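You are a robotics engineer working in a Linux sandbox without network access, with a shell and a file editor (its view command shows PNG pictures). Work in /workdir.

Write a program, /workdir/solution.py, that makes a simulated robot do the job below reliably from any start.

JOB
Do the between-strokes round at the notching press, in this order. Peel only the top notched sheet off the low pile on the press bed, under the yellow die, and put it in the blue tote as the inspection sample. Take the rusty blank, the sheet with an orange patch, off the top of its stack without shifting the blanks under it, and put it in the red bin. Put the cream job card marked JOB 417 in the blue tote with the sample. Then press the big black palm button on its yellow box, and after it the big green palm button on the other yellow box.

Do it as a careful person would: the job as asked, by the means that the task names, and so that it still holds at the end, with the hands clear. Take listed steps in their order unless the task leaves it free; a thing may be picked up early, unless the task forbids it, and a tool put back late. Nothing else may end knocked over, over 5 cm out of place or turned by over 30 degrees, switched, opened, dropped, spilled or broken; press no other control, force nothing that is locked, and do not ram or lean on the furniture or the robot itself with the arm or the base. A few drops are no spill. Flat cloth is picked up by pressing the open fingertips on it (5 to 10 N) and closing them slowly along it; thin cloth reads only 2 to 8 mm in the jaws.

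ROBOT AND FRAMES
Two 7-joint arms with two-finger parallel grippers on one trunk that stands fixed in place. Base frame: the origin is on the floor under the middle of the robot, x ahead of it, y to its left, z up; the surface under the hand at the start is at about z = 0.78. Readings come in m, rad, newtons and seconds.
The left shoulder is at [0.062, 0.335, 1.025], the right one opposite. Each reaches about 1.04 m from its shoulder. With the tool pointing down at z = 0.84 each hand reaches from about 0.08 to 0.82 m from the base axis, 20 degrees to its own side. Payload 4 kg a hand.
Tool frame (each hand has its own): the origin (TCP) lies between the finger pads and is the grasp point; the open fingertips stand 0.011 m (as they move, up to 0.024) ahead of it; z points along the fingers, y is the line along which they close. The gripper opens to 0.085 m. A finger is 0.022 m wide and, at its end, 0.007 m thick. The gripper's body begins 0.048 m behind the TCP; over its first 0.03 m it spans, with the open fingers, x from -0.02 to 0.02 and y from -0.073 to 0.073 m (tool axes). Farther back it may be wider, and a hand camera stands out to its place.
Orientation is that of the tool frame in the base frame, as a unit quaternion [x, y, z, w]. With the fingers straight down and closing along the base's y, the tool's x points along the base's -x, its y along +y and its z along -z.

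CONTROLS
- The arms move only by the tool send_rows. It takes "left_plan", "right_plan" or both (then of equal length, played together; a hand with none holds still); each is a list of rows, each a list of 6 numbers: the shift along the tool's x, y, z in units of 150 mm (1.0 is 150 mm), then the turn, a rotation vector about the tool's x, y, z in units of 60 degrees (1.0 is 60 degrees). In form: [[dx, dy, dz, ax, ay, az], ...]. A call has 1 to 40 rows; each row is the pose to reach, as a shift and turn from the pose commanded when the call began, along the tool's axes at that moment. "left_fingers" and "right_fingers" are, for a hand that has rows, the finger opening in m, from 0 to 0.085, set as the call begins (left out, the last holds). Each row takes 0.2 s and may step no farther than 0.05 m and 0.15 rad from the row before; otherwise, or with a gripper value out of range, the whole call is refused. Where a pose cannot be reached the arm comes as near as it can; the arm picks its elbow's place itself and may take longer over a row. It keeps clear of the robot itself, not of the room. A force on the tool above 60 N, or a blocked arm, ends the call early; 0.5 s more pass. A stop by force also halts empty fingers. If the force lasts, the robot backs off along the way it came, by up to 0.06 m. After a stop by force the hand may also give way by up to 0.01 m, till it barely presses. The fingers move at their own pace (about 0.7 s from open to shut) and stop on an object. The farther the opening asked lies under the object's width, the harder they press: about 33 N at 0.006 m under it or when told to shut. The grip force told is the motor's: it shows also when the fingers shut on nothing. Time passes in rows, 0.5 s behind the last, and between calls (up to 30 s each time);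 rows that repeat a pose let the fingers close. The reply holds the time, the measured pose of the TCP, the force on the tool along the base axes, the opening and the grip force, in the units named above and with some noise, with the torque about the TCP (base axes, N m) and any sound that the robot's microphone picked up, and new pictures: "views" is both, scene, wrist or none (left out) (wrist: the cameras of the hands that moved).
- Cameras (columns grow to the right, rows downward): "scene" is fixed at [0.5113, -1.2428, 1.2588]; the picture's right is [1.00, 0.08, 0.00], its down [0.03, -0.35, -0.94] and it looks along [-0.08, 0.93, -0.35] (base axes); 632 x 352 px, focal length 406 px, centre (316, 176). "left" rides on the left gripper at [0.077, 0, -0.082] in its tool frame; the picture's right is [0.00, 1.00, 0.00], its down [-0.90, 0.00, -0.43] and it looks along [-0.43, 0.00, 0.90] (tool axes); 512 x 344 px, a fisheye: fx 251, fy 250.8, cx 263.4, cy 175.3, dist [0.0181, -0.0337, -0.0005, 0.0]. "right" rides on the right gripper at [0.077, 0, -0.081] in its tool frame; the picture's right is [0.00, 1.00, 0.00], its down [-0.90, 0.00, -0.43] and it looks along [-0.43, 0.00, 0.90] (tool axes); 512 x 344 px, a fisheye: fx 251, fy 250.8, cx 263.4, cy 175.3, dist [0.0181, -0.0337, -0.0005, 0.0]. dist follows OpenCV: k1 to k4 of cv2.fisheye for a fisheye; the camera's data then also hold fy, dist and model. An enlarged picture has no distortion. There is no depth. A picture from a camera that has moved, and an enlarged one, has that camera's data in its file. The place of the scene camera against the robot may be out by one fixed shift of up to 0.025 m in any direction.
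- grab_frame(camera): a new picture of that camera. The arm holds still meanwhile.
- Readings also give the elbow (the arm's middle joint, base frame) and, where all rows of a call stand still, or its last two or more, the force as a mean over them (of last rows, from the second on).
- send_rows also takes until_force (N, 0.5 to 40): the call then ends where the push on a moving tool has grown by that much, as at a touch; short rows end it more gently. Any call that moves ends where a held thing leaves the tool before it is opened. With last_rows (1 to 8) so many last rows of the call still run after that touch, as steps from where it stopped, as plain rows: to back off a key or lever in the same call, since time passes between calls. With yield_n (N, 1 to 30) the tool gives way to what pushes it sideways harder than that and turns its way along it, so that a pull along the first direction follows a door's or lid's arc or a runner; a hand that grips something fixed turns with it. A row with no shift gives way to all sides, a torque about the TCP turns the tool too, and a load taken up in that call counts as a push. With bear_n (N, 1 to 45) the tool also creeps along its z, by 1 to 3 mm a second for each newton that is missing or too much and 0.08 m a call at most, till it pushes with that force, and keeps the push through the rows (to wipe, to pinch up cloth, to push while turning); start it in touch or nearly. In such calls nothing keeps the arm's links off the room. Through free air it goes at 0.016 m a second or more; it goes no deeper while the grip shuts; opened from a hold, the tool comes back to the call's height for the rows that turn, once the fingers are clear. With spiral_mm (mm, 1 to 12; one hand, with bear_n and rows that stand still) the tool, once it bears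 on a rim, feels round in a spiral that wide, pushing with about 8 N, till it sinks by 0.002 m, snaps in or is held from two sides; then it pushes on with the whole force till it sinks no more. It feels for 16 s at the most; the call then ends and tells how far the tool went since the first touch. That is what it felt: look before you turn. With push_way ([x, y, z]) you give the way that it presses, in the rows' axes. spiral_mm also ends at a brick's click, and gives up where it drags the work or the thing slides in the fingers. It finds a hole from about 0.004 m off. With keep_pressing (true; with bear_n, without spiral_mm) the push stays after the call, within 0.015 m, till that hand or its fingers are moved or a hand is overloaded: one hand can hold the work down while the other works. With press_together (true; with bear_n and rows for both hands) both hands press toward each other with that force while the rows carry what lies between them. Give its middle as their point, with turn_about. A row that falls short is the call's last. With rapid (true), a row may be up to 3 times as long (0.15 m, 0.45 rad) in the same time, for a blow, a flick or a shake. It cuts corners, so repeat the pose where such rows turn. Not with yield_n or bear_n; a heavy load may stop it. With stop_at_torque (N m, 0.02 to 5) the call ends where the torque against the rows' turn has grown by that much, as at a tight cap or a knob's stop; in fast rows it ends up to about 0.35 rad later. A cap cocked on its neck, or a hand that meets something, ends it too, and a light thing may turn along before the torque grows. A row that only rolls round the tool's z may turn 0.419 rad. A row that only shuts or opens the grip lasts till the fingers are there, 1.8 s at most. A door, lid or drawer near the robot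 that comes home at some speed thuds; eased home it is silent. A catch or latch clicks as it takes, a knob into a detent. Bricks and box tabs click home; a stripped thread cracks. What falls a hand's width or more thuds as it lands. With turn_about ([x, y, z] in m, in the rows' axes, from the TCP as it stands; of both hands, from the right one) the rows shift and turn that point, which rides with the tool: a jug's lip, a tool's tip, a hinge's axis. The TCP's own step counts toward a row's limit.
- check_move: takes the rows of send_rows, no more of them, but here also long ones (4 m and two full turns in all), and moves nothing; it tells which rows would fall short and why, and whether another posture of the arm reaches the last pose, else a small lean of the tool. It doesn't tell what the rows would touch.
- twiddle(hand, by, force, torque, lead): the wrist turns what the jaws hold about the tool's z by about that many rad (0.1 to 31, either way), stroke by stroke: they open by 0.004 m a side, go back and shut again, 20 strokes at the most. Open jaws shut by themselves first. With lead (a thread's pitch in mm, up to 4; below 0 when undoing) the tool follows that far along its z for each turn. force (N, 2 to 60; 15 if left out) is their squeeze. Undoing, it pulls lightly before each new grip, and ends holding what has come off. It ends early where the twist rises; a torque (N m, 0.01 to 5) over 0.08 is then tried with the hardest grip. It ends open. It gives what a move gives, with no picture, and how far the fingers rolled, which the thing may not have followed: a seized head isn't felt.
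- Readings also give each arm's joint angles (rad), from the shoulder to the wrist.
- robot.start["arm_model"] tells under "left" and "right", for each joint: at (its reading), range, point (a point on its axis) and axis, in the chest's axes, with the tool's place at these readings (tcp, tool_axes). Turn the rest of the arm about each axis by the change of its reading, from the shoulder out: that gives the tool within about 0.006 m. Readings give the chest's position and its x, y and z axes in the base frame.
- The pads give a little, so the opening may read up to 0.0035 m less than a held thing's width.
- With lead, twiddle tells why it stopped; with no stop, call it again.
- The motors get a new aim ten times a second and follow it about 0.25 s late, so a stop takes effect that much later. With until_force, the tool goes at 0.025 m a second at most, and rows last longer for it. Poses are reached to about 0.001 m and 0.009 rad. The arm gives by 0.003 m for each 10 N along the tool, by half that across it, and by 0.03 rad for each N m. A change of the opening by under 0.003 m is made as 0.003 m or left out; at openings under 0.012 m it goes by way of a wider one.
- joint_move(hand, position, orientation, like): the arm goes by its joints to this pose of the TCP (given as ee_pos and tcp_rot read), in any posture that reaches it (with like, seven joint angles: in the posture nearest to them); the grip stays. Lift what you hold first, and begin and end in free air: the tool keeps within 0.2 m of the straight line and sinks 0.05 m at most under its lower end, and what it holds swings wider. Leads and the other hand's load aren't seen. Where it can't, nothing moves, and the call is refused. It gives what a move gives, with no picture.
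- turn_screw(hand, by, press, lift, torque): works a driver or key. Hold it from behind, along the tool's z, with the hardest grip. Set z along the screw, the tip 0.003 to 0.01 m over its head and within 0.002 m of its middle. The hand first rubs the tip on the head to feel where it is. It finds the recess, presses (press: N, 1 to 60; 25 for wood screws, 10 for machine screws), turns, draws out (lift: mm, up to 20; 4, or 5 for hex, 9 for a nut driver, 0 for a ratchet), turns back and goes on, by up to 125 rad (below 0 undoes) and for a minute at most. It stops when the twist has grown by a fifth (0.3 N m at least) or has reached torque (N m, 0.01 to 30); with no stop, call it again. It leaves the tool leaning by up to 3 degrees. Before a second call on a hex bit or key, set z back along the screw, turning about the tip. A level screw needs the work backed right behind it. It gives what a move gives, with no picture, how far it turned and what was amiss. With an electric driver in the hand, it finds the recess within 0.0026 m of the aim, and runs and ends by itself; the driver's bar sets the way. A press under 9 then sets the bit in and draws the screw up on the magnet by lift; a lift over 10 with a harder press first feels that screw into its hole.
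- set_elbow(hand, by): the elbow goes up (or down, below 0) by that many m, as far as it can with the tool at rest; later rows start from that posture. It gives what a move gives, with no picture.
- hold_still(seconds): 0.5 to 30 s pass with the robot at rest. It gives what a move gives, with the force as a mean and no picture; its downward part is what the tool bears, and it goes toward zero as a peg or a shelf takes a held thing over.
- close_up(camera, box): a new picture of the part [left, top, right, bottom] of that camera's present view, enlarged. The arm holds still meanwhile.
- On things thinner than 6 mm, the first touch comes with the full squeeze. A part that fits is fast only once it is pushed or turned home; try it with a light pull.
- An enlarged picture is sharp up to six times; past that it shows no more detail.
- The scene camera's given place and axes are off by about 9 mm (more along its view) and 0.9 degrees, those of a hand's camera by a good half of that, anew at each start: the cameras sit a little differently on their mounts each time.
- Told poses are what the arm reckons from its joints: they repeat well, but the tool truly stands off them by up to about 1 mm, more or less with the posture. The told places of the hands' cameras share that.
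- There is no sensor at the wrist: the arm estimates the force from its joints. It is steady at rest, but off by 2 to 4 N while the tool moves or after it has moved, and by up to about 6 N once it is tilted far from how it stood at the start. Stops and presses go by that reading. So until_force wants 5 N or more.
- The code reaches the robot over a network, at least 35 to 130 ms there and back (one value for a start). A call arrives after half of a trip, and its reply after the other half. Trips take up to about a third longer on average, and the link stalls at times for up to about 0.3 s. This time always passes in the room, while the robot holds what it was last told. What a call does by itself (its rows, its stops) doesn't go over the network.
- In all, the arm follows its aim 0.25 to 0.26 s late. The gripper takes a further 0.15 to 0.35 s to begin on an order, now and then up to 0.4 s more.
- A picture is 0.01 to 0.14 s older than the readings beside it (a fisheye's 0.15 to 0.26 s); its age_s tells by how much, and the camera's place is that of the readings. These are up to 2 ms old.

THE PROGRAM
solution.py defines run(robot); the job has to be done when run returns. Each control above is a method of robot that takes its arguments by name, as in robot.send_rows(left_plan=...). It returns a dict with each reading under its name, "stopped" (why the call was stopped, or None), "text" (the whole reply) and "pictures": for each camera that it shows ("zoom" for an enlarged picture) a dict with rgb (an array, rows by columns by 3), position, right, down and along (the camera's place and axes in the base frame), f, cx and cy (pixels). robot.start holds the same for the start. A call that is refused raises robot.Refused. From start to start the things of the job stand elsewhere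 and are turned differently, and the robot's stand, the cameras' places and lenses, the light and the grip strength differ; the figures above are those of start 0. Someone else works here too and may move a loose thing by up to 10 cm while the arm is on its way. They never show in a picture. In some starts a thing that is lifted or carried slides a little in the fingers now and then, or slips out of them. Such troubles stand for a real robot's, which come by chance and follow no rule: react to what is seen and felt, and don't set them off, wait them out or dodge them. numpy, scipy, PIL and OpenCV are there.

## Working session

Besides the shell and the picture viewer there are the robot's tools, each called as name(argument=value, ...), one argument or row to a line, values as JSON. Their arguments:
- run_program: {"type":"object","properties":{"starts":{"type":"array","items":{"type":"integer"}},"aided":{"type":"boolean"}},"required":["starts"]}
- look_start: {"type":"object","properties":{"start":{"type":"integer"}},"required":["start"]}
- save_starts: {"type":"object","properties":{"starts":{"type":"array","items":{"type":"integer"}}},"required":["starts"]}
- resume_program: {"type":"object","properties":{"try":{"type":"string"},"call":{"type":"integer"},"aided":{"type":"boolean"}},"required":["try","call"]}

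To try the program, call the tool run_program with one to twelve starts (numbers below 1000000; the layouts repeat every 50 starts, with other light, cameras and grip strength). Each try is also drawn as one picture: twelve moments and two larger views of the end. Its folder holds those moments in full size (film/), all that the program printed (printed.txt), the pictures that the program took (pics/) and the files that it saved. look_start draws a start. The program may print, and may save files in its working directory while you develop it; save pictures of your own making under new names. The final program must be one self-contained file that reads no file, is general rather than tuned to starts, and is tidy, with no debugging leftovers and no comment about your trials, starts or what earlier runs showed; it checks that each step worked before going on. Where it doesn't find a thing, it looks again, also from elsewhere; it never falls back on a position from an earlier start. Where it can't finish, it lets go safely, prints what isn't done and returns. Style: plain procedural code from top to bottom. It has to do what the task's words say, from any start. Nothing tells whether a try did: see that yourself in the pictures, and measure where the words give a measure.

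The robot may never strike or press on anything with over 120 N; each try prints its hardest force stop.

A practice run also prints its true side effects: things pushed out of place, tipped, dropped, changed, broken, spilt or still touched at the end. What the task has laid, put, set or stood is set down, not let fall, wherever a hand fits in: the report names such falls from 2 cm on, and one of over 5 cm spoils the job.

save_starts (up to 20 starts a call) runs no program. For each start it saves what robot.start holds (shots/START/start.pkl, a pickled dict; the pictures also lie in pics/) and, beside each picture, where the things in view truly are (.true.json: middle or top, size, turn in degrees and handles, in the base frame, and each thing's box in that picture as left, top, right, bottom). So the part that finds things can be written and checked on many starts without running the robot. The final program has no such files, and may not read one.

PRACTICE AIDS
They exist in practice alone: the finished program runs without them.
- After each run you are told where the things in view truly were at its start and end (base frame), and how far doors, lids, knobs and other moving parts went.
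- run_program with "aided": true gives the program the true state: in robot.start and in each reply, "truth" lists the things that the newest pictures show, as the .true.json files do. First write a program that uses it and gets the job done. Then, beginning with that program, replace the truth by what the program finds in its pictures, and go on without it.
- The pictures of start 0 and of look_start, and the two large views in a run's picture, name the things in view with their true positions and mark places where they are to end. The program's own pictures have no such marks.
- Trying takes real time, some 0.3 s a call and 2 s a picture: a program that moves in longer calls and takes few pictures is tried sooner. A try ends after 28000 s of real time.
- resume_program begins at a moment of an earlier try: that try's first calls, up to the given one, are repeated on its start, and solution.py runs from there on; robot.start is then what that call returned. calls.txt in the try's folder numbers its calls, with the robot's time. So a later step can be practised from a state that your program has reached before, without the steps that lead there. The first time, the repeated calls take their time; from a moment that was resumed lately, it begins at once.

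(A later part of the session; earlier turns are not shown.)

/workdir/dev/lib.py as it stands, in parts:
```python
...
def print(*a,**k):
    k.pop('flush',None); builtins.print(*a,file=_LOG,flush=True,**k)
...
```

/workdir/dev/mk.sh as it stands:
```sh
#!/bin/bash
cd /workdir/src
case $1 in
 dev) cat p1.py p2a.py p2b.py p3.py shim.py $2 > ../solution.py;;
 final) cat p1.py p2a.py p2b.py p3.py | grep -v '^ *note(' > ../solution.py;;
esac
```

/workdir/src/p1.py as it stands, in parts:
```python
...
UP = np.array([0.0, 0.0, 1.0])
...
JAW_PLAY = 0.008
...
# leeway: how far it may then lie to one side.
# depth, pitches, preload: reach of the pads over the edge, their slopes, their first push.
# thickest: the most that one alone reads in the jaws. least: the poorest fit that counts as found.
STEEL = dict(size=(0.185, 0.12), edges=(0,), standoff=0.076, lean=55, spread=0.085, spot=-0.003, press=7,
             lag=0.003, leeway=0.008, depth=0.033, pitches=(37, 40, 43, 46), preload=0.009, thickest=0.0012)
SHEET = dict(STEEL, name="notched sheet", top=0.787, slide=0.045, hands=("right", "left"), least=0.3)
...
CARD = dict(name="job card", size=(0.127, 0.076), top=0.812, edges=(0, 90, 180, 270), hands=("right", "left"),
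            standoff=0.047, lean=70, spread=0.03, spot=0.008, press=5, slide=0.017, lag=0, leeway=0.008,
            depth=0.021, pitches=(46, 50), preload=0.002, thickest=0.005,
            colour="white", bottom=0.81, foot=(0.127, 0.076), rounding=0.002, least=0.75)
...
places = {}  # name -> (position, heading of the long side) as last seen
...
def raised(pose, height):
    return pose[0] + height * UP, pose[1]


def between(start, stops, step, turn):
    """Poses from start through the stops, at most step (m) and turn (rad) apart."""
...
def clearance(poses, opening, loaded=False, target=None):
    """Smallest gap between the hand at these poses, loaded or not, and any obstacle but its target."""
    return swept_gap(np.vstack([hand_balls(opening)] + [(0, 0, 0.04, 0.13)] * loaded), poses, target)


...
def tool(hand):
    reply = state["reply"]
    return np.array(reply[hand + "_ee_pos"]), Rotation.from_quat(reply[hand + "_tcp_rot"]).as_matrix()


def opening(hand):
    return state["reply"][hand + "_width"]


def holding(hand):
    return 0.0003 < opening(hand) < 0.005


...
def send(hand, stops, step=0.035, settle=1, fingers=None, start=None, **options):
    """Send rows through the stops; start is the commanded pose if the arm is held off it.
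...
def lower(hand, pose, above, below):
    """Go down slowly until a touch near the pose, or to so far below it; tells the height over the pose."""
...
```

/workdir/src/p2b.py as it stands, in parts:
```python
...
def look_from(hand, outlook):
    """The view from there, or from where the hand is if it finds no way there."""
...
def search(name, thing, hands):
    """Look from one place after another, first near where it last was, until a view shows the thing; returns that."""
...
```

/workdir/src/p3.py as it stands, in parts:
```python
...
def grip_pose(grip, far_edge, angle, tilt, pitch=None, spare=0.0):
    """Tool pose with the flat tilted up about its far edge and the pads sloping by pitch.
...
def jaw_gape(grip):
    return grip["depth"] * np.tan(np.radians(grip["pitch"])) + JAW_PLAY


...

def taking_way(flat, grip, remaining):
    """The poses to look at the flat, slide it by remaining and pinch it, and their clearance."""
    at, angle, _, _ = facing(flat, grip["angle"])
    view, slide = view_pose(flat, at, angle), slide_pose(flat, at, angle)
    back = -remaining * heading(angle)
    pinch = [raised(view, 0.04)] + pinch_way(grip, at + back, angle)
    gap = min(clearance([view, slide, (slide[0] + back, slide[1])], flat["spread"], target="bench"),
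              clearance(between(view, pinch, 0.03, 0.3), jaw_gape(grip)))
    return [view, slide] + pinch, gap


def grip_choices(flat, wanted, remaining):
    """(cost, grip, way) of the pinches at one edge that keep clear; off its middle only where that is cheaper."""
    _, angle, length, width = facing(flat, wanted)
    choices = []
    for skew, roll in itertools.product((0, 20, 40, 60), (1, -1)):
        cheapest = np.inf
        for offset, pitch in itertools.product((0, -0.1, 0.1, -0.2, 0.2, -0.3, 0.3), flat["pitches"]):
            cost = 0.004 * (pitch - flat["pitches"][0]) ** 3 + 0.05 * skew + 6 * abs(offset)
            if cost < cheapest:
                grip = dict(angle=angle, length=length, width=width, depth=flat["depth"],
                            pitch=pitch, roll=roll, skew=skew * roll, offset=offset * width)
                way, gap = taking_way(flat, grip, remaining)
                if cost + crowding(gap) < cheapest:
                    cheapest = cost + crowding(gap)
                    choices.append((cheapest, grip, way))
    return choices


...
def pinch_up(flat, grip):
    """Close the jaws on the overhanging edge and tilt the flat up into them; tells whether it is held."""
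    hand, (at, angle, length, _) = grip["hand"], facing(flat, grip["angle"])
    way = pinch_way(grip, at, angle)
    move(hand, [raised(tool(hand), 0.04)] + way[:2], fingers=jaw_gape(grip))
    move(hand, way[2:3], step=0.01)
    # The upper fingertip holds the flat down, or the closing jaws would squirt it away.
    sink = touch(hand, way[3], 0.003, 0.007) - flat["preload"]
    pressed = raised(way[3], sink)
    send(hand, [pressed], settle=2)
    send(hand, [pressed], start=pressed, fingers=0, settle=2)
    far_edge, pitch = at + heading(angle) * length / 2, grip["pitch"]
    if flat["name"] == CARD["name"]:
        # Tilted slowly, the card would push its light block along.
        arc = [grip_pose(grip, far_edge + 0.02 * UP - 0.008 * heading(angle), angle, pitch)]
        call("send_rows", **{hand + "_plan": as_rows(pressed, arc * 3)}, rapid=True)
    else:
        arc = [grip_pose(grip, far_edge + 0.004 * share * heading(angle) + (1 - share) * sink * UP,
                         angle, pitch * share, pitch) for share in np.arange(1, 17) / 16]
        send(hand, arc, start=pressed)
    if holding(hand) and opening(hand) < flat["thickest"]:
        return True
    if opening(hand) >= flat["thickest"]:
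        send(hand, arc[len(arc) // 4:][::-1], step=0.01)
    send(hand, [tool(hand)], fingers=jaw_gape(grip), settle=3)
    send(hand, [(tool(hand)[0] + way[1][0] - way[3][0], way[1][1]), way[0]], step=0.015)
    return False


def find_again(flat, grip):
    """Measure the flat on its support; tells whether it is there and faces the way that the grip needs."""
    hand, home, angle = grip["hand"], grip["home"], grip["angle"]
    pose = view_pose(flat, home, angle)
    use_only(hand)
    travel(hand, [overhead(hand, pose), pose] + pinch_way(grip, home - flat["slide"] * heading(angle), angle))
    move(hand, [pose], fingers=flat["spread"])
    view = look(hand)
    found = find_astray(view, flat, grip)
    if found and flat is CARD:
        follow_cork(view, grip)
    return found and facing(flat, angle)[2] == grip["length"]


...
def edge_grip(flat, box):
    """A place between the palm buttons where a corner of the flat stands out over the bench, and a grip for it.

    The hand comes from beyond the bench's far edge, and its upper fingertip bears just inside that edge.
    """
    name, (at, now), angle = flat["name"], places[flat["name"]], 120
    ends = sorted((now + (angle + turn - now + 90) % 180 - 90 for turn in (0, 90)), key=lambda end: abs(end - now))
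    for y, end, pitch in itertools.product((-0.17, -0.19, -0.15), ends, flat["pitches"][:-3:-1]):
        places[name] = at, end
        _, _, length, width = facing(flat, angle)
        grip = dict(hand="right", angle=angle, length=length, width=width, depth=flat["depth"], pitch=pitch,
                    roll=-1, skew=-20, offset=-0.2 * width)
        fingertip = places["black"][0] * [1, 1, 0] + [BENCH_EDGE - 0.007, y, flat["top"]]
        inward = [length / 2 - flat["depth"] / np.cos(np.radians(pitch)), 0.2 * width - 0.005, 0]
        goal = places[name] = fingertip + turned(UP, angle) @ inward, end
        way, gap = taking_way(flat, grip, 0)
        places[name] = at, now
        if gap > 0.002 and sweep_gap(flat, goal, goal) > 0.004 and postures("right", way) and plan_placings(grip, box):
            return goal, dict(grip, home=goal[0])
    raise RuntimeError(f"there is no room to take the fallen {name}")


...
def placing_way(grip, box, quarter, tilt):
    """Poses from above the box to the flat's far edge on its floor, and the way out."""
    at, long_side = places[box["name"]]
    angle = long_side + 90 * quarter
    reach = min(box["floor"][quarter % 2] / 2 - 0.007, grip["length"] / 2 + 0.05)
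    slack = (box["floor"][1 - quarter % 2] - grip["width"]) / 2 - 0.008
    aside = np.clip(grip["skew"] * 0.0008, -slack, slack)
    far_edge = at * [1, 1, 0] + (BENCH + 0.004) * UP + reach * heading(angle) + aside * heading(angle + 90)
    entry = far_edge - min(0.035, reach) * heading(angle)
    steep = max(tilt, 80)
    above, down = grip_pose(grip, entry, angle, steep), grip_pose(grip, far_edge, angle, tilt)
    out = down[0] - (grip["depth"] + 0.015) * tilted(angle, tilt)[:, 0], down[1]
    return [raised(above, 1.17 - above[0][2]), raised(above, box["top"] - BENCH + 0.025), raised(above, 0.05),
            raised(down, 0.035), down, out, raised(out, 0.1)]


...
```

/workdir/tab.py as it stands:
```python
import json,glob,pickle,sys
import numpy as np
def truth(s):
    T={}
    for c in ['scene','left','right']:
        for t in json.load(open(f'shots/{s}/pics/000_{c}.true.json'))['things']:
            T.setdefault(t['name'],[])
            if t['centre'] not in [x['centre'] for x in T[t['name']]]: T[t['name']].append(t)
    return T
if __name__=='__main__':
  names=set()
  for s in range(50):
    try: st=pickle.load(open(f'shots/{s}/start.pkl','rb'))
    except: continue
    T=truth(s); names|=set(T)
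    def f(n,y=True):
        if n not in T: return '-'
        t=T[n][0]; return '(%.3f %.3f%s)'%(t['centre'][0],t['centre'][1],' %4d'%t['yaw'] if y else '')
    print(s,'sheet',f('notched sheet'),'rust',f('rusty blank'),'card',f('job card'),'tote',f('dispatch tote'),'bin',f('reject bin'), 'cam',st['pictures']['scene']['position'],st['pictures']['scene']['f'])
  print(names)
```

```bash
cd /workdir && cat > dev/cp.py <<'E'
import re,sys,glob
for d in sorted(sum([glob.glob(f'/workdir/runs/{p}*/log.txt') for p in sys.argv[1:]],[])):
    L=open(d).read().split('\n'); grip=''
    for i,l in enumerate(L):
        if l.startswith('GRIP'): grip=re.sub(r"np.float64|[()'\[\]]|(?<=\.\d)\d+",'',l[5:]).replace(',','')
        if re.search(r'send_rows +pinch_up<',l):
            def f(l):
                m=re.search(r'\[(.*?)\] F \[(.*?)\] w (\S+) (\S+)',l); p=[float(x) for x in m[1].split()]; F=[float(x) for x in m[2].split()]
                return p,F,float(m[3]),float(m[4])
            prev=[x for x in L[:i] if re.match(r' *\d+ ',x)][-4:]
            a,t,p,c=[f(x) for x in prev]; k=f(l)
            held=[re.search(r'\[(.*)\]',x)[1].split() for x in L[i+1:i+14] if 'HELD job' in x]
            err=[x for x in L[:i] if 'ERR job card' in x][-1].split('card')[1]
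            print(d.split('/')[3][:3],d.split('/')[3][9:],grip.ljust(28),'touch z %.4f F %4.1f|pre %.4f %4.1f|shut %.4f F %4.1f w %.4f|flick w %.4f'%(t[0][2],t[1][2]-a[1][2],p[0][2],p[1][2]-a[1][2],c[0][2],c[1][2]-a[1][2],c[2],k[2]),'LEFT' if 'left the' in l else '    ',[h[2] for h in held[:1]+held[-1:]],re.sub(' +',' ',err))
E
python dev/cp.py 060 061 063
```

```text
060 226 right 179.8 46 -1 0 0.0 3.3  touch z 0.8174 F  1.8|pre 0.8173  3.5|shut 0.8214 F 12.4 w 0.0192|flick w 0.0024      ['0.041', '0.041']  [1. 1.6] -0.1
060 245 right 270.2 50 1 0 0.0 3.0   touch z 0.8184 F -0.6|pre 0.8179  4.6|shut 0.8212 F 15.1 w 0.0229|flick w 0.0025      ['0.065', '0.065']  [-0.6 -0.7] 0.2
060 248 right 90.2 46 -1 0 0.0 3.3   touch z 0.8172 F  1.9|pre 0.8169  5.6|shut 0.8200 F 13.6 w 0.0213|flick w 0.0025      ['0.064', '0.069']  [0.9 2. ] 0.2
060 250 right 90.5 46 -1 0 0.0 2.3   touch z 0.8176 F  1.7|pre 0.8171  4.2|shut 0.8213 F 14.1 w 0.0175|flick w 0.0010      ['0.08', '0.084']  [-1.5 -1.7] -0.2
060 251 right 89.8 46 -1 0 0.0 2.6   touch z 0.8177 F  0.3|pre 0.8174  4.6|shut 0.8210 F 12.5 w 0.0192|flick w 0.0025      ['0.065', '0.083']  [-1. 1.4] 0.2
060 256 right 89.4 50 -1 0 0.0 2.8   touch z 0.8188 F  2.1|pre 0.8186  4.9|shut 0.8219 F 12.2 w 0.0218|flick w 0.0022      ['0.065', '0.066']  [-1.6 0.1] 0.2
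060 260 right 270.3 46 1 0 0.0 2.5   touch z 0.8178 F  3.0|pre 0.8175  7.0|shut 0.8212 F 13.9 w 0.0201|flick w 0.0024      ['0.066', '0.065']  [-0.8 -1.2] 0.4
060 262 right 179.7 46 -1 0 0.0 3.0  touch z 0.8178 F  2.1|pre 0.8172  4.8|shut 0.8215 F 13.5 w 0.0179|flick w 0.0024      ['0.041', '0.042']  [0.6 0.2] 0.7
061 259 right 180.3 46 -1 0 0.0 3.7  touch z 0.8176 F  2.6|pre 0.8171  6.0|shut 0.8213 F 13.8 w 0.0184|flick w 0.0024      ['0.042', '0.041']  [ 1.2 -0.1] 0.4
061 262 right 180.5 46 -1 0 0.0 3.0  touch z 0.8177 F  1.4|pre 0.8177  4.3|shut 0.8221 F 16.0 w 0.0179|flick w 0.0024      ['0.042', '0.041']  [ 1.2 -0.3] 0.5
061 263 right 90.4 46 -1 0 0.0 2.8   touch z 0.8173 F  2.2|pre 0.8170  6.4|shut 0.8208 F 14.1 w 0.0201|flick w 0.0024      ['0.066', '0.07']  [0.4 0.8] -0.6
061 264 right 180.1 46 -1 0 0.0 3.7  touch z 0.8177 F  1.2|pre 0.8179  4.2|shut 0.8216 F 13.4 w 0.0192|flick w 0.0024      ['0.04', '0.041']  [0.6 0.9] 0.2
061 265 right 270.1 46 1 0 0.0 3.2   touch z 0.8178 F  1.5|pre 0.8176  4.8|shut 0.8216 F 14.0 w 0.0180|flick w 0.0024      ['0.067', '0.067']  [-2.6 1.6] 0.2
061 266 right 180.3 46 -1 0 0.0 3.8  touch z 0.8177 F  1.7|pre 0.8173  3.0|shut 0.8211 F 11.8 w 0.0196|flick w 0.0025      ['0.04', '0.041']  [-0.7 0.5] -0.7
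061 267 right 179.7 46 -1 0 0.0 2.9  touch z 0.8178 F  1.8|pre 0.8173  5.1|shut 0.8212 F 14.4 w 0.0196|flick w 0.0024      ['0.04', '0.04']  [-0.3 -0.4] -0.3
061 268 right 179.7 46 -1 0 0.0 3.4  touch z 0.8178 F  1.9|pre 0.8176  4.6|shut 0.8217 F 15.7 w 0.0178|flick w 0.0022      ['0.042', '0.042']  [2. 0.9] 0.8
061 269 right 179.8 46 -1 0 0.0 3.5  touch z 0.8167 F  1.3|pre 0.8165  3.7|shut 0.8204 F 12.6 w 0.0191|flick w 0.0023      ['0.04', '0.04']  [ 0.1 -0.6] -0.2
061 270 right 89.4 46 -1 0 0.0 2.5   touch z 0.8178 F  1.1|pre 0.8176  3.8|shut 0.8213 F  5.9 w 0.0197|flick w 0.0024      ['0.065', '0.066']  [1.1 0.3] -0.5
063 281 right 180.1 46 -1 0 0.0 2.9  touch z 0.8176 F  1.2|pre 0.8171  4.2|shut 0.8212 F 13.5 w 0.0180|flick w 0.0024      ['0.048', '0.052']  [ 1.5 -0.1] 0.2
063 282 right 270.3 46 1 0 0.0 3.1   touch z 0.8172 F  1.9|pre 0.8169  4.4|shut 0.8208 F 14.0 w 0.0172|flick w 0.0024      ['0.068', '0.068']  [-0.6 2. ] 0.4
063 283 right -0.2 50 1 0 0.0 3.7    touch z 0.8183 F  0.9|pre 0.8184  3.7|shut 0.8249 F 15.3 w 0.0192|flick w 0.0013 LEFT ['0.058', '0.058']  [-1. -1.5] 0.4
063 284 right 270.4 46 1 0 0.0 2.9   touch z 0.8184 F  1.5|pre 0.8180  3.7|shut 0.8219 F 13.9 w 0.0195|flick w 0.0025      ['0.066', '0.067']  [-0.7 0.6] -0.5
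063 285 right 90.1 46 -1 0 0.0 2.3   touch z 0.8176 F  1.6|pre 0.8174  5.5|shut 0.8211 F 12.8 w 0.0192|flick w 0.0024      ['0.067', '0.066']  [-1.7 -0.9] -0.3
063 286 right 180.3 46 -1 0 0.0 3.4  touch z 0.8175 F  1.7|pre 0.8172  4.0|shut 0.8226 F 15.1 w 0.0184|flick w 0.0024      ['0.039', '0.039']  [-0.8 1.7] 0.3
063 287 right 179.7 46 -1 0 0.0 3.3  touch z 0.8178 F  1.5|pre 0.8174  4.7|shut 0.8223 F 14.4 w 0.0176|flick w 0.0023      ['0.042', '0.042']  [1.7 1.2] -0.2
063 288 right 90.2 50 -1 0 0.0 3.0   touch z 0.8187 F  1.0|pre 0.8181  5.4|shut 0.8214 F 10.2 w 0.0220|flick w 0.0024      ['0.066', '0.067']  [ 1.3 -0.1] -0.4
063 289 right -0.1 46 1 0 0.0 3.9    touch z 0.8180 F  0.9|pre 0.8177  3.7|shut 0.8227 F 12.5 w 0.0176|flick w 0.0024      ['0.041', '0.041']  [-1.2 -0.2] 0.2
063 290 right 180.4 46 -1 0 0.0 3.1  touch z 0.8181 F  1.7|pre 0.8179  3.7|shut 0.8222 F 12.0 w 0.0188|flick w 0.0025      ['0.041', '0.042']  [0.2 0.6] 0.4
063 291 right -0.1 50 1 0 0.0 3.7    touch z 0.8188 F  1.4|pre 0.8184  3.5|shut 0.8250 F 15.0 w 0.0187|flick w 0.0025      ['0.041', '0.041']  [-1.5 -0.1] 0.5
063 292 right 90.3 46 -1 0 0.0 3.5   touch z 0.8175 F  1.9|pre 0.8172  4.4|shut 0.8204 F 14.9 w 0.0211|flick w 0.0023      ['0.065', '0.065']  [ 0.7 -15.2] 0.4
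```

```bash
cd /workdir && for r in 060_start251 060_start250 063_start281; do echo == $r; n=$(grep -nE "send_rows +pinch_up<" runs/$r/log.txt | tail -1 | cut -d: -f1); tail -n +$n runs/$r/log.txt | grep -vE "^(QUALITY|EDGES)|ERR (blue|red)" | sed 's/np.float64//g; s/  */ /g; s/\[ /[/g' | cut -c1-150 | head -19; done; cat dev/held.sh
```

```text
== 060_start251
 69 161.1 r send_rows pinch_up<transfer<transfer [0.3374 -0.1399 0.9255] F [-2.6 1.3 -0.5] w 0.0025 33.0 
 HELD job card [0.001 0. 0.065]
 70 164.3 r send_rows send<move<rise [0.3381 -0.1403 1.1295] F [0.2 1.1 -0.7] w 0.0025 33.1 
 HELD job card [-0.002 -0.001 0.07 ]
PUT 0 46 True [1.56, 1.82, 1.91, 2.21, 2.32, 2.51, 2.81, 2.81, 2.92, 3.02, 3.32, 3.76, 4.06, 4.96, 5.18, 5.66]
 71 167.1 r joint_move joints_to<travel<hover [0.3864 -0.5806 1.17 ] F [-0.2 0.5 0. ] w 0.002 31.5 [-0.4 0.1 0.4 1.3 -0.2 1.6 -0.6] 
 HELD job card [-0.005 -0.003 0.078]
 73 168.1 r grab_frame look<hover<carry [0.3866 -0.5799 1.1702] F [-0.1 0.6 0.1] w 0.002 32.1 
 HELD job card [-0.006 -0.003 0.078]
 TRUE job card [0.402, -0.572, 1.094] -151.0 tilt 76
 74 171.7 r send_rows send<move<set_down [0.3524 -0.5832 0.9124] F [-1. 0.9 -0.1] w 0.0008 31.5 
 HELD job card [-0.006 -0.003 0.083]
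 75 176.4 r send_rows send<lower<set_down [0.3516 -0.5837 0.8721] F [-2.1 0.3 2. ] w 0.0013 31.1 
 HELD job card [-0.006 -0.012 0.082]
 76 178.2 r send_rows send<set_down<carry [0.3523 -0.584 0.8719] F [0.5 0.4 0.3] w 0.016 0.0 
 77 180.9 r send_rows send<move<set_down [0.3278 -0.5869 1.0039] F [-0.5 0. -0.9] w 0.016 0.0 
 78 183.1 r send_rows send<move<set_down [0.3856 -0.5795 1.1699] F [-1.8 -0.7 -0.8] w 0.016 0.0 
 79 188.0 r joint_move joints_to<look_from<press_button [0.3202 -0.1052 1.1701] F [-0.6 -0.3 0.1] w 0.016 0.0 [0.3 -0. -0.5 1.5 0.1 1.5 -0.8] 
 81 189.1 r grab_frame look<look_from<press_button [0.3202 -0.1052 1.1701] F [-0.7 -0.1 0.1] w 0.016 0.0 
== 060_start250
 69 161.9 r send_rows pinch_up<transfer<transfer [0.3464 -0.3206 0.9253] F [-0.5 -0.6 -2.6] w 0.001 31.1 
 HELD job card [0. -0.004 0.08 ]
 70 165.4 r send_rows send<move<rise [0.3473 -0.32 1.1303] F [1.5 -0.4 -1.5] w 0.001 31.4 
 HELD job card [0. -0.004 0.081]
PUT 0 46 True [1.85, 2.15, 2.29, 2.67, 2.94, 2.94, 3.07, 3.24, 3.39, 3.69, 4.4, 4.8, 5.32, 5.7]
 71 168.6 r joint_move joints_to<travel<hover [0.4634 -0.6433 1.17 ] F [1.4 0. -1.5] w 0.0007 31.1 [-0.8 0.5 -0.2 0.9 -0.1 1.7 -0.4] 
 HELD job card [0. -0.004 0.084]
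 73 169.7 r grab_frame look<hover<carry [0.4634 -0.6429 1.1699] F [1.4 0.2 -1.6] w 0.0007 31.4 
 HELD job card [0. -0.004 0.084]
 TRUE job card [0.48, -0.635, 1.088] -151.0 tilt 76
 74 173.0 r send_rows send<move<set_down [0.4337 -0.6579 0.9122] F [1.9 -0.8 0.4] w 0.0007 31.2 
 HELD job card [0. -0.004 0.084]
 75 177.8 r send_rows send<lower<set_down [0.4331 -0.6585 0.8732] F [-1.3 -2. 1.8] w 0.0007 31.3 
 HELD job card [-0. -0.01 0.083]
 76 179.6 r send_rows send<set_down<carry [0.4339 -0.6576 0.8719] F [-0.2 -0.6 -0.9] w 0.0161 0.0 
 77 182.3 r send_rows send<move<set_down [0.4115 -0.6696 1.004 ] F [0.9 -2.4 -2.4] w 0.0161 0.0 
 78 184.3 r send_rows send<move<set_down [0.4629 -0.6433 1.1701] F [1. -0.4 -0.1] w 0.0161 0.2 
 79 187.7 r joint_move joints_to<look_from<press_button [0.3198 -0.285 1.17 ] F [2.6 -2.2 -0.7] w 0.0161 0.0 [0.1 -0.2 -0.1 1.7 0. 1.5 -0.2] 
 81 188.8 r grab_frame look<look_from<press_button [0.3202 -0.2852 1.17 ] F [2.5 -2.5 -1.1] w 0.0161 0.1 
== 063_start281
192 415.5 r send_rows pinch_up<transfer [0.3114 -0.1401 0.8893] F [0.8 -1.2 -0.8] w 0.0024 22.5 
 HELD job card [0. -0. 0.048]
193 419.3 r send_rows send<move<rise [0.3117 -0.1397 1.1297] F [0.5 -0.6 -0.5] w 0.0024 22.9 
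 HELD job card [-0. -0.001 0.048]
PUT 3 62 True [2.22, 2.29, 2.46, 2.51, 2.59, 2.81, 2.95, 2.98, 3.15, 3.27, 3.54, 3.82, 3.98, 4.12, 4.23, 4.63]
194 424.6 r joint_move joints_to<travel<hover [0.4021 -0.4255 1.1699] F [0.3 1. 0.9] w 0.0024 23.0 [-0. 0. 0.4 1.5 -0.1 1.6 -0.7] 
 HELD job card [-0. -0. 0.052]
196 425.7 r grab_frame look<hover<carry [0.4021 -0.4253 1.1699] F [0.2 1.1 1.1] w 0.0024 22.8 
 HELD job card [-0.001 -0.001 0.052]
 TRUE job card [0.41, -0.42, 1.119] 118.0 tilt 79
197 429.0 r send_rows send<move<set_down [0.4072 -0.4179 0.889 ] F [0.9 0.8 1. ] w 0.0024 23.1 
 HELD job card [-0.001 -0.001 0.052]
198 432.9 r send_rows send<lower<set_down [0.4067 -0.4176 0.8609] F [0.2 0.3 1.2] w 0.0024 23.3 the force on the tool change
 HELD job card [-0. -0.001 0.052]
199 434.7 r send_rows send<set_down<carry [0.4068 -0.4176 0.861 ] F [0.8 -0.3 0.1] w 0.0159 0.0 
200 437.4 r send_rows send<move<set_down [0.3915 -0.4265 0.9924] F [1.4 -0.4 -0.8] w 0.0159 0.0 
201 439.4 r send_rows send<move<set_down [0.3971 -0.4231 1.1705] F [0.9 0. -0.8] w 0.0159 0.0 
203 440.5 r grab_frame look<seen_in<transfer [0.3971 -0.4232 1.1704] F [0.6 0. -1. ] w 0.0159 0.1 
 TRUE job card [0.411, -0.414, 0.786] 118.0 tilt 0
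#!/bin/bash
# grip force and slide in the jaws along each carry
for d in "$@"; do for r in /workdir/runs/$d*; do echo "== $(basename $r)"; awk '/ w 0\.[0-9]+ /{for(i=1;i<=NF;i++) if($i=="w"){w=$(i+1);g=$(i+2)}; t=$2; l=($0~/left the tool/)} /HELD/{n=$2; s=$0; sub(/.*\[/,"",s); sub(/\]/,"",s); split(s,a," "); if(n!=p){printf "%s%s:", (p?"\n":""), n; p=n; t0=t; lg=-9; lz=9}; if((g-lg)^2>4 || (a[3]-lz)^2>0.000006 || l){printf " %.0fs[%sN %d,%d%s]", t-t0,g,a[1]*1000,a[3]*1000,(l?" LEFT":""); lg=g; lz=a[3]}} END{print ""}' $r/log.txt; done; done
```

```bash
cd /workdir && cat > dev/sl.py <<'E'
import re,sys,glob
seen=set()
for d in sorted(glob.glob('/workdir/runs/0[3-6]*/log.txt')):
    L=open(d).read().split('\n'); cur=None; out=[]
    for i,l in enumerate(L):
        m=re.match(r' *(\d+) +([\d.]+) ([lr]) (\S+) +(\S+) .* w (\S+) (\S+)',l)
        if m:
            t=float(m[2]); who=m[5]; w=float(m[6]); g=float(m[7])
            if cur and 'left the tool' in l and 'pinch_up' not in who: cur['out']=(round(t-cur['t'],1),who.split('<')[-1]); out.append(cur); cur=None
            elif cur and w>0.01: out.append(cur); cur=None
        h=re.search(r'HELD (.*) \[(.*)\]',l)
        if h:
            v=[float(x) for x in h[2].split()]
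            if cur is None and 'pinch_up' in who: cur=dict(name=h[1],t=t,v=[v],g=[g],out=None)
            elif cur and 'lower' not in who: cur['v'].append(v); cur['g'].append(g)
    for c in out:
        dz=c['v'][-1][2]-c['v'][0][2]; dx=c['v'][-1][0]-c['v'][0][0]
        st=d.split('/')[3]
        if abs(dz)>0.003 or abs(dx)>0.004 or c['out']: print(st,c['name'][:7],'z0 %.0f dz %.0f dx %.0f'%(1000*c['v'][0][2],1000*dz,1000*dx),'g',c['g'][0],c['g'][-1],c['out'] or '')
        seen.add((st[9:],c['name']))
print(len(seen),len({s for s,_ in seen}))
E
python dev/sl.py
```

```text
040_start188 notched z0 59 dz 9 dx 0 g 11.9 12.0 
040_start191 job car z0 41 dz 8 dx -2 g 35.8 35.7 
040_start205 rusty b z0 46 dz 17 dx 13 g 4.8 5.0 (15.6, 'set_down')
040_start209 notched z0 50 dz 0 dx 1 g 9.2 8.4 (9.0, 'hover')
040_start209 job car z0 40 dz 16 dx -1 g 25.1 24.3 (12.9, 'hover')
043_start188 notched z0 52 dz 6 dx -1 g 23.4 23.6 
043_start188 job car z0 68 dz 12 dx 0 g 25.5 23.8 
043_start191 rusty b z0 48 dz 0 dx 0 g 34.5 34.5 (1.3, 'rise')
043_start209 notched z0 53 dz 3 dx 0 g 23.7 23.4 
043_start211 job car z0 -181 dz 236 dx -307 g 37.0 36.9 
043_start212 rusty b z0 47 dz 4 dx 1 g 28.4 28.5 (14.9, 'hover')
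043_start212 job car z0 40 dz 7 dx -3 g 29.6 30.6 
044_start191 notched z0 51 dz 6 dx -5 g 34.3 34.9 
044_start191 job car z0 41 dz 4 dx 0 g 36.0 35.5 
044_start211 notched z0 51 dz 5 dx 0 g 37.5 37.4 
044_start211 rusty b z0 45 dz 8 dx 1 g 36.9 37.5 
044_start213 notched z0 54 dz 7 dx 0 g 29.3 29.9 
044_start214 notched z0 52 dz 12 dx -1 g 21.8 21.8 
044_start214 rusty b z0 47 dz 0 dx 0 g 21.4 21.4 (2.3, 'rise')
044_start215 job car z0 68 dz 9 dx -1 g 18.5 17.5 
044_start217 notched z0 52 dz 17 dx -10 g 26.2 26.5 
044_start217 rusty b z0 46 dz 5 dx -1 g 26.8 26.6 
044_start217 job car z0 40 dz 4 dx 1 g 27.9 28.0 
051_start214 notched z0 32 dz 6 dx 0 g 21.8 21.5 
053_start214 notched z0 31 dz 3 dx 1 g 13.0 13.7 
053_start222 notched z0 35 dz 8 dx 0 g 15.7 15.7 
053_start222 job car z0 66 dz 19 dx -4 g 16.8 14.9 (17.9, 'set_down')
053_start223 notched z0 34 dz 5 dx 1 g 7.0 7.1 (5.0, 'hover')
053_start224 rusty b z0 33 dz 4 dx 0 g 35.1 35.0 
054_start225 job car z0 42 dz 7 dx -1 g 16.1 16.5 
054_start226 notched z0 49 dz 9 dx 0 g 16.6 16.8 
054_start226 job car z0 48 dz 0 dx 0 g 18.5 18.5 (1.8, 'rise')
054_start231 notched z0 49 dz 10 dx 1 g 36.6 36.7 
054_start231 rusty b z0 47 dz 0 dx 0 g 36.7 36.7 (3.4, 'rise')
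055_start232 notched z0 47 dz 216 dx 19 g 32.3 0.1 
055_start232 rusty b z0 42 dz 246 dx -33 g 32.6 0.1 
055_start233 notched z0 52 dz 276 dx 267 g 20.1 0.0 
055_start233 rusty b z0 47 dz 264 dx -21 g 20.2 0.1 
055_start233 job car z0 41 dz 316 dx -82 g 21.4 0.1 
055_start234 notched z0 56 dz 271 dx -40 g 33.4 0.0 
055_start234 rusty b z0 46 dz 96 dx -17 g 33.5 0.0 
055_start234 job car z0 67 dz 210 dx 81 g 34.5 0.0 
055_start235 notched z0 50 dz 220 dx 154 g 29.2 0.1 
055_start235 rusty b z0 46 dz 0 dx 0 g 28.7 28.1 (22.2, 'transfer')
055_start235 job car z0 67 dz 169 dx 81 g 30.0 0.1 
055_start236 notched z0 50 dz 245 dx -26 g 15.3 0.0 
055_start236 rusty b z0 54 dz 96 dx 16 g 15.9 0.0 
055_start236 job car z0 41 dz 286 dx -49 g 17.0 0.0 
055_start237 notched z0 56 dz 315 dx 9 g 30.7 0.0 
055_start237 rusty b z0 47 dz 198 dx 41 g 29.9 0.0 
055_start237 job car z0 40 dz 179 dx 184 g 31.9 0.0 
055_start238 notched z0 51 dz 302 dx -47 g 31.2 0.1 
055_start238 rusty b z0 44 dz 91 dx -30 g 31.1 0.0 
055_start238 job car z0 67 dz 194 dx 80 g 32.6 0.2 
055_start239 notched z0 50 dz 179 dx 9 g 17.6 0.0 
055_start239 job car z0 40 dz 326 dx 19 g 19.0 0.1 
055_start240 notched z0 50 dz 12 dx -3 g 34.0 34.2 
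055_start240 rusty b z0 41 dz 229 dx -69 g 34.7 0.0 
055_start240 job car z0 41 dz 187 dx -18 g 35.9 0.1 
055_start243 notched z0 52 dz 284 dx 80 g 28.3 0.0 
055_start243 rusty b z0 46 dz 199 dx 39 g 28.8 0.0 
055_start243 job car z0 66 dz 306 dx 16 g 30.1 0.0 
056_start244 job car z0 41 dz 248 dx 3 g 22.9 0.1 
056_start245 job car z0 66 dz 3 dx -1 g 19.0 19.5 
057_start251 rusty b z0 43 dz 6 dx 10 g 31.0 31.5 
058_start247 job car z0 62 dz -1 dx 0 g 29.6 29.7 (5.0, 'hover')
058_start252 job car z0 60 dz 3 dx 0 g 25.7 26.5 
058_start254 job car z0 65 dz 10 dx -1 g 23.8 24.1 
058_start255 job car z0 61 dz 11 dx -5 g 19.2 18.7 
059_start226 notched z0 48 dz 4 dx -1 g 16.5 17.0 
059_start226 job car z0 41 dz 4 dx -1 g 18.3 18.2 
059_start231 notched z0 52 dz 12 dx 1 g 36.5 36.0 
059_start231 job car z0 41 dz 0 dx 0 g 37.8 37.8 (3.0, 'rise')
059_start256 notched z0 53 dz 13 dx -1 g 33.8 33.4 
059_start256 rusty b z0 45 dz 4 dx -2 g 33.3 32.8 
059_start257 rusty b z0 47 dz 0 dx -1 g 16.7 16.8 (22.1, 'hover')
059_start259 notched z0 50 dz 7 dx 0 g 13.7 13.4 
059_start259 rusty b z0 48 dz 2 dx 1 g 13.7 13.9 (13.2, 'set_down')
059_start260 notched z0 54 dz 17 dx -6 g 25.0 24.8 
059_start260 job car z0 65 dz 15 dx 1 g 26.2 25.3 
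060_start248 job car z0 64 dz 5 dx 2 g 18.5 18.1 
060_start250 job car z0 80 dz 4 dx 0 g 31.1 31.2 
060_start251 job car z0 65 dz 18 dx -7 g 33.0 31.5 
061_start259 notched z0 50 dz 9 dx 1 g 13.7 14.3 
061_start259 rusty b z0 48 dz 5 dx 2 g 14.2 13.5 (8.2, 'hover')
061_start263 notched z0 50 dz 5 dx 1 g 17.0 16.5 
061_start263 rusty b z0 48 dz 7 dx 3 g 16.5 17.2 
061_start263 job car z0 66 dz 4 dx 0 g 18.4 18.0 
061_start265 notched z0 52 dz 11 dx -1 g 35.9 36.6 
061_start265 rusty b z0 45 dz 17 dx -1 g 36.9 36.3 
063_start281 notched z0 49 dz 10 dx -6 g 22.1 22.1 
063_start281 rusty b z0 45 dz 5 dx 2 g 21.3 21.2 
063_start281 job car z0 48 dz 4 dx -1 g 22.5 23.1 
063_start282 rusty b z0 44 dz 3 dx 0 g 34.6 34.4 
063_start283 notched z0 51 dz 14 dx -9 g 32.5 32.2 
063_start283 job car z0 58 dz 0 dx -1 g 31.9 31.8 (6.4, 'hover')
063_start285 notched z0 50 dz 8 dx -13 g 22.0 22.0 
063_start287 notched z0 45 dz 16 dx -10 g 31.4 31.6 
063_start288 notched z0 44 dz 10 dx -1 g 19.5 19.6 
063_start288 rusty b z0 47 dz 7 dx -4 g 19.8 19.5 
226 83
```

```bash
cd /workdir && cat dev/plan.py; cat /tmp/p.py; cat src/t10.py
```

```text
import sys,pickle,types,time
sys.path.insert(0,'/workdir')
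from tab import truth
exec(''.join(open('/workdir/src/'+f).read() for f in ['p1.py','p2a.py','p2b.py','p3.py']))
np.set_printoptions(precision=3,suppress=True,linewidth=200)
note=lambda *a:None
NAMES={"blue tote":"dispatch tote","red bin":"reject bin","black":"black palm button","green":"green palm button"}
def setup(s):
    st=pickle.load(open(f'/workdir/shots/{s}/start.pkl','rb')); state.update(robot=types.SimpleNamespace(start=st),reply=dict(st)); places.clear()
    T=[t for v in truth(s).values() for t in v]
    for n,z in (("blue tote",.9),("red bin",.905),("black",.835),("green",.835),("job card",.812),("notched sheet",.787),("rusty blank",.8805)):
        t=max([t for t in T if t['name']==NAMES.get(n,n)],key=lambda t:t['centre'][2])
        places[n]=np.array([*t['centre'][:2],z]),t.get('yaw',0)+90*(n=='red bin')
    for h in SIDE: state['reply'][h+'_joint angles']=postures(h,[rest_pose(h)])[0][1]
exec(open('/workdir/dev/plan.py').read())
for s in range(int(sys.argv[1]),50,2):
    setup(s); out=[]
    for flat,box in ((SHEET,TOTE),(BLANK,BIN),(CARD,TOTE)):
        t0=time.time(); g,way=plan_grip(flat,box,flat['edges'],flat['slide'])
        if not g: out.append('NONE'); continue
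        t1=time.time(); o=plan_placings(g,box)[0]
        out.append('%s a%-3d p%d r%2d s%3d o%3.0f g%2.0f q%d t%d%s (%.0f,%.1f)'%(g['hand'][0],g['angle'],g['pitch'],g['roll'],g['skew'],1000*g['offset'],1000*taking_way(flat,g,flat['slide'])[1],o[2],o[3],' F'[o[1]['roll']!=g['roll']],t1-t0,time.time()-t1))
    print('%2d'%s,' | '.join(out),flush=True)

_transfer = transfer
def transfer(flat, box):
    if flat is not CARD: return
    _transfer(flat, box)
def seen_in(hand, flat, box): return True
def press_button(colour):
    if colour == "black": look_from("right", (0.32, -places["job card"][0][1], 1.17, 0, 80))
```

```bash
cd /workdir && (python /tmp/p.py 0 > /tmp/old0.txt & python /tmp/p.py 1 > /tmp/old1.txt; wait); python - <<'E'
def sub(p,old,new):
    s=open(p).read(); assert s.count(old)==1,(old,s.count(old)); open(p,'w').write(s.replace(old,new))
p='src/p1.py'
sub(p,'''# depth, pitches, preload: reach of the pads over the edge, their slopes, their first push.
''','''# depth, pitches, preload: reach of the pads over the edge, their slopes, their first push.
# hold: their reach as it is carried.
''')
sub(p,'''             lag=0.003, leeway=0.008, depth=0.033, pitches=(37, 40, 43, 46), preload=0.009, thickest=0.0012)''',
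'''             lag=0.003, leeway=0.008, depth=0.033, pitches=(37, 40, 43, 46), preload=0.009, hold=0.033,
             thickest=0.0012)''')
sub(p,'''preload=0.002, thickest=0.005,''','''preload=0.002, hold=0.036, thickest=0.005,''')
p='src/p3.py'
sub(p,'''def taking_way(flat, grip, remaining):
    """The poses to look at the flat, slide it by remaining and pinch it, and their clearance."""''',
'''def standing_way(grip, at, angle):
    """Poses that stand the pinched flat on its far edge at this place and then take it deeper."""
    stand = grip_pose(grip, at - 0.002 * UP, angle, 90)
    return [grip_pose(grip, at + 0.03 * UP, angle, 68), raised(stand, 0.03), stand,
            raised(stand, grip["depth"] - grip["hold"])]


def taking_way(flat, grip, remaining):
    """The poses to look at the flat, slide it by remaining and take hold of it, and their clearance."""''')
sub(p,'''    gap = min(clearance([view, slide, (slide[0] + back, slide[1])], flat["spread"], target="bench"),
              clearance(between(view, pinch, 0.03, 0.3), jaw_gape(grip)))
    return [view, slide] + pinch, gap
''','''    stand = standing_way(grip, at, angle) if grip["hold"] > grip["depth"] else []
    gap = min(clearance([view, slide, (slide[0] + back, slide[1])], flat["spread"], target="bench"),
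              clearance(between(view, pinch, 0.03, 0.3) + stand, jaw_gape(grip)))
    return [view, slide] + pinch + stand, gap
''')
sub(p,'''                grip = dict(angle=angle, length=length, width=width, depth=flat["depth"],
''','''                grip = dict(angle=angle, length=length, width=width, depth=flat["depth"], hold=flat["hold"],
''')
sub(p,'''depth=flat["depth"], pitch=pitch,
                    roll=-1, skew=-20, offset=-0.2 * width)''','''depth=flat["depth"], hold=flat["hold"],
                    pitch=pitch, roll=-1, skew=-20, offset=-0.2 * width)''')
sub(p,'''def find_again(flat, grip):''','''def take_deeper(grip):
    """Stand a flat that is pinched by little on its support and take a deeper hold; tells whether it is held."""
    hand, way = grip["hand"], standing_way(grip, grip["home"], grip["angle"])
    if grip["hold"] > grip["depth"] and not send(hand, way[:2]):
        lower(hand, way[2], 0.025, 0.002)
        send(hand, [tool(hand)], fingers=JAW_PLAY, settle=3)
        send(hand, way[3:], step=0.01)
        send(hand, [tool(hand)], fingers=0, settle=3)
    return holding(hand)


def find_again(flat, grip):''')
sub(p,'''    """Poses from above the box to the flat's far edge on its floor, and the way out."""
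''','''    """Poses from above the box to the flat's far edge on its floor, and the way out."""
    grip = dict(grip, depth=grip["hold"])
''')
sub(p,'''    if holding(hand) and opening(hand) < flat["thickest"]:
        return True
''','''    if holding(hand) and opening(hand) < flat["thickest"]:
        return take_deeper(grip)
''')
E
(python /tmp/p.py 0 > /tmp/new0.txt & python /tmp/p.py 1 > /tmp/new1.txt; wait); paste <(sort -n /tmp/old?.txt | awk -F'|' '{print substr($1,1,3) $3}') <(sort -n /tmp/new?.txt | awk -F'|' '{print "|" $3}'); grep -c NONE /tmp/old?.txt /tmp/new?.txt
```

```text
Still running in the background as job /tmp/bash_jobs.1000/6b031d0112c3 (pid 14228).
```

```bash
cat /tmp/bash_jobs.1000/6b031d0112c3/stdout /tmp/bash_jobs.1000/6b031d0112c3/stderr
```

```text
 0  r a90  p46 r-1 s  0 o  0 g 8 q0 t46  (6,1.7)	| r a90  p46 r-1 s  0 o  0 g 8 q0 t50  (6,1.6)
 1  r a90  p46 r-1 s  0 o  0 g 8 q0 t46  (11,1.8)	| r a90  p46 r-1 s  0 o  0 g 8 q0 t50  (11,1.9)
 2  r a180 p46 r-1 s  0 o  0 g 8 q0 t66  (4,1.5)	| r a180 p46 r-1 s  0 o  0 g 8 q0 t78  (8,1.5)
 3  r a180 p46 r-1 s  0 o  0 g 8 q2 t66  (10,1.8)	| r a180 p46 r-1 s  0 o  0 g 8 q2 t78  (12,1.5)
 4  r a180 p46 r-1 s  0 o  0 g 8 q2 t66  (8,1.8)	| r a90  p46 r-1 s  0 o  0 g 8 q2 t50  (9,1.6)
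 5  r a90  p50 r-1 s  0 o  0 g 6 q1 t58  (9,1.6)	| r a90  p50 r-1 s  0 o  0 g 6 q1 t62  (10,1.7)
 6  r a90  p46 r-1 s  0 o  0 g 8 q0 t46  (11,1.6)	| r a90  p46 r-1 s  0 o  0 g 8 q0 t50  (12,1.6)
 7  r a180 p46 r-1 s  0 o  0 g 8 q0 t66  (13,1.8)	| r a180 p46 r-1 s  0 o  0 g 8 q0 t78  (12,1.5)
 8  r a180 p46 r-1 s  0 o 13 g 6 q0 t62  (7,1.7)	| r a180 p46 r-1 s  0 o 13 g 6 q0 t78  (7,1.5)
 9  r a180 p46 r-1 s  0 o  0 g 8 q0 t66  (9,1.8)	| r a180 p46 r-1 s  0 o  0 g 8 q1 t62  (9,1.4)
10  r a270 p46 r 1 s  0 o  0 g 8 q2 t46  (8,1.7)	| r a270 p46 r 1 s  0 o  0 g 8 q2 t50  (9,1.7)
11  r a180 p46 r 1 s  0 o  0 g 8 q3 t62  (5,1.8)	| r a180 p46 r 1 s  0 o  0 g 8 q3 t62  (5,1.3)
12  r a180 p46 r-1 s  0 o  0 g 8 q1 t62  (7,1.7)	| r a180 p46 r-1 s  0 o  0 g 8 q1 t62  (7,1.4)
13  r a90  p46 r-1 s  0 o  0 g 8 q3 t58  (9,1.8)	| r a90  p46 r-1 s  0 o  0 g 8 q2 t62  (8,1.8)
14  r a180 p46 r-1 s  0 o  0 g 8 q0 t66  (10,1.8)	| r a180 p46 r-1 s  0 o  0 g 8 q1 t62  (8,1.6)
15  r a270 p46 r 1 s  0 o  0 g 8 q3 t58  (10,1.8)	| r a270 p46 r 1 s  0 o  0 g 8 q3 t62  (11,1.7)
16  r a180 p46 r-1 s  0 o  0 g 8 q2 t78  (8,2.1)	| r a180 p46 r-1 s  0 o  0 g 8 q3 t62  (10,1.4)
17  r a180 p46 r-1 s  0 o  0 g 8 q2 t66  (8,1.7)	| r a180 p46 r-1 s  0 o  0 g 8 q2 t78  (12,1.5)
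18  r a180 p46 r-1 s  0 o  0 g 7 q1 t62  (7,2.2)	| r a180 p46 r-1 s  0 o  0 g 7 q1 t62  (6,1.4)
19  r a180 p46 r-1 s  0 o  0 g 8 q0 t78  (8,2.0)	| r a180 p46 r-1 s  0 o  0 g 8 q1 t62  (7,1.6)
20  r a90  p46 r-1 s  0 o  0 g 8 q2 t46  (8,1.9)	| r a90  p46 r-1 s  0 o  0 g 8 q2 t50  (9,1.7)
21  r a90  p46 r-1 s  0 o  0 g 8 q2 t46  (8,1.6)	| r a90  p46 r-1 s  0 o  0 g 8 q2 t50  (10,1.8)
22  r a270 p46 r 1 s  0 o  0 g 8 q0 t46  (7,2.0)	| r a270 p46 r 1 s  0 o  0 g 8 q0 t50  (7,1.6)
23  r a180 p46 r-1 s  0 o  0 g 8 q0 t66  (14,1.9)	| r a180 p46 r-1 s  0 o  0 g 8 q0 t78  (17,1.6)
24  r a90  p46 r-1 s  0 o  0 g 8 q2 t46  (14,1.8)	| r a90  p46 r-1 s  0 o  0 g 8 q2 t50  (14,1.6)
25  r a180 p46 r-1 s  0 o  0 g 8 q3 t62  (12,1.9)	| r a180 p46 r-1 s  0 o  0 g 8 q3 t62  (10,1.4)
26  r a180 p46 r-1 s  0 o  0 g 8 q0 t66  (11,1.9)	| r a180 p46 r-1 s  0 o  0 g 8 q0 t78  (10,1.4)
27  r a180 p46 r-1 s-20 o  0 g 9 q3 t62  (13,1.9)	| r a180 p46 r-1 s-20 o  0 g 9 q3 t62  (12,0.8)
28  r a90  p50 r-1 s-20 o  0 g 6 q0 t50  (6,1.4)	| r a90  p50 r-1 s-20 o  0 g 6 q0 t54  (8,1.6)
29  r a180 p46 r-1 s  0 o  0 g 8 q3 t62  (11,1.7)	| r a180 p46 r-1 s  0 o  0 g 8 q3 t62  (11,1.7)
30  r a180 p46 r-1 s  0 o  0 g 8 q0 t66  (12,1.7)	| r a180 p46 r-1 s  0 o  0 g 8 q0 t78  (12,1.5)
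31  r a180 p46 r-1 s  0 o  0 g 8 q3 t62  (12,1.7)	| r a180 p46 r-1 s  0 o  0 g 8 q3 t62  (12,1.8)
32  r a270 p46 r 1 s  0 o  0 g 8 q1 t58  (10,1.8)	| r a270 p46 r 1 s  0 o  0 g 8 q1 t62  (11,1.7)
33  r a0   p50 r 1 s  0 o  0 g 8 q0 t66  (13,1.8)	| r a0   p50 r 1 s  0 o  0 g 8 q0 t78  (12,1.5)
34  r a270 p46 r 1 s  0 o  0 g 8 q1 t58  (10,1.8)	| r a270 p46 r 1 s  0 o  0 g 8 q1 t62  (10,1.8)
35  r a90  p46 r-1 s  0 o  0 g 8 q0 t46  (9,1.7)	| r a90  p46 r-1 s  0 o  0 g 8 q0 t50  (10,1.6)
36  r a180 p46 r-1 s  0 o  0 g 8 q0 t66  (12,1.8)	| r a180 p46 r-1 s  0 o  0 g 8 q1 t62  (14,1.5)
37  r a180 p46 r-1 s  0 o  0 g 8 q2 t66  (16,2.1)	| r a180 p46 r-1 s-20 o  0 g 9 q3 t62  (15,0.9)
38  r a90  p50 r-1 s  0 o  0 g 8 q0 t46  (15,1.8)	| r a90  p50 r-1 s  0 o  0 g 8 q0 t50  (17,1.8)
39  r a0   p46 r 1 s  0 o  0 g 8 q2 t66  (10,1.9)	| r a180 p46 r-1 s-20 o  0 g 9 q1 t62  (10,0.8)
40  r a180 p46 r-1 s  0 o  0 g 8 q0 t66  (12,1.8)	| r a180 p46 r-1 s  0 o  0 g 8 q0 t78  (12,1.5)
41  r a0   p50 r 1 s  0 o  0 g 5 q2 t66  (13,1.8)	| r a180 p46 r-1 s  0 o  0 g 8 q3 t62  (11,1.4)
42  r a90  p46 r-1 s  0 o  0 g 8 q2 t58  (6,1.7)	| r a90  p46 r-1 s  0 o  0 g 8 q2 t62  (6,1.8)
43  r a90  p46 r-1 s  0 o  0 g 8 q1 t58  (11,1.7)	| r a90  p46 r-1 s  0 o  0 g 8 q1 t62  (10,1.7)
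44  r a180 p46 r-1 s  0 o  0 g 8 q0 t78  (11,1.9)	| r a180 p46 r-1 s  0 o  0 g 8 q1 t62  (10,1.6)
45  r a270 p50 r 1 s  0 o  0 g 8 q0 t46  (10,2.1)	| r a270 p50 r 1 s  0 o  0 g 8 q0 t50  (8,1.7)
46  r a180 p46 r-1 s  0 o  0 g 8 q1 t62  (5,1.9)	| r a180 p46 r-1 s  0 o  0 g 8 q1 t62  (5,1.4)
47  r a180 p46 r-1 s  0 o  0 g 8 q3 t62  (11,1.4)	| r a180 p46 r-1 s  0 o  0 g 8 q3 t62  (11,1.4)
48  r a90  p46 r-1 s  0 o  0 g 8 q0 t46  (7,1.7)	| r a90  p46 r-1 s  0 o  0 g 8 q0 t50  (8,1.6)
49  r a180 p46 r-1 s  0 o  0 g 8 q0 t66  (10,1.6)	| r a180 p46 r-1 s  0 o  0 g 8 q0 t78  (11,1.4)
/tmp/old0.txt:0
/tmp/old1.txt:0
/tmp/new0.txt:0
/tmp/new1.txt:0
```

```bash
cd /workdir && sed -i 's/hold=0.036/hold=0.035/' src/p1.py && cat > src/t10.py <<'E'

_transfer = transfer
def transfer(flat, box):
    if flat is not CARD: return
    _transfer(flat, box)
def press_button(colour):
    if colour == "black": look_from("right", (0.32, -places["job card"][0][1], 1.17, 0, 80))
E
dev/mk.sh dev t10.py
```

```text
(no output)
```

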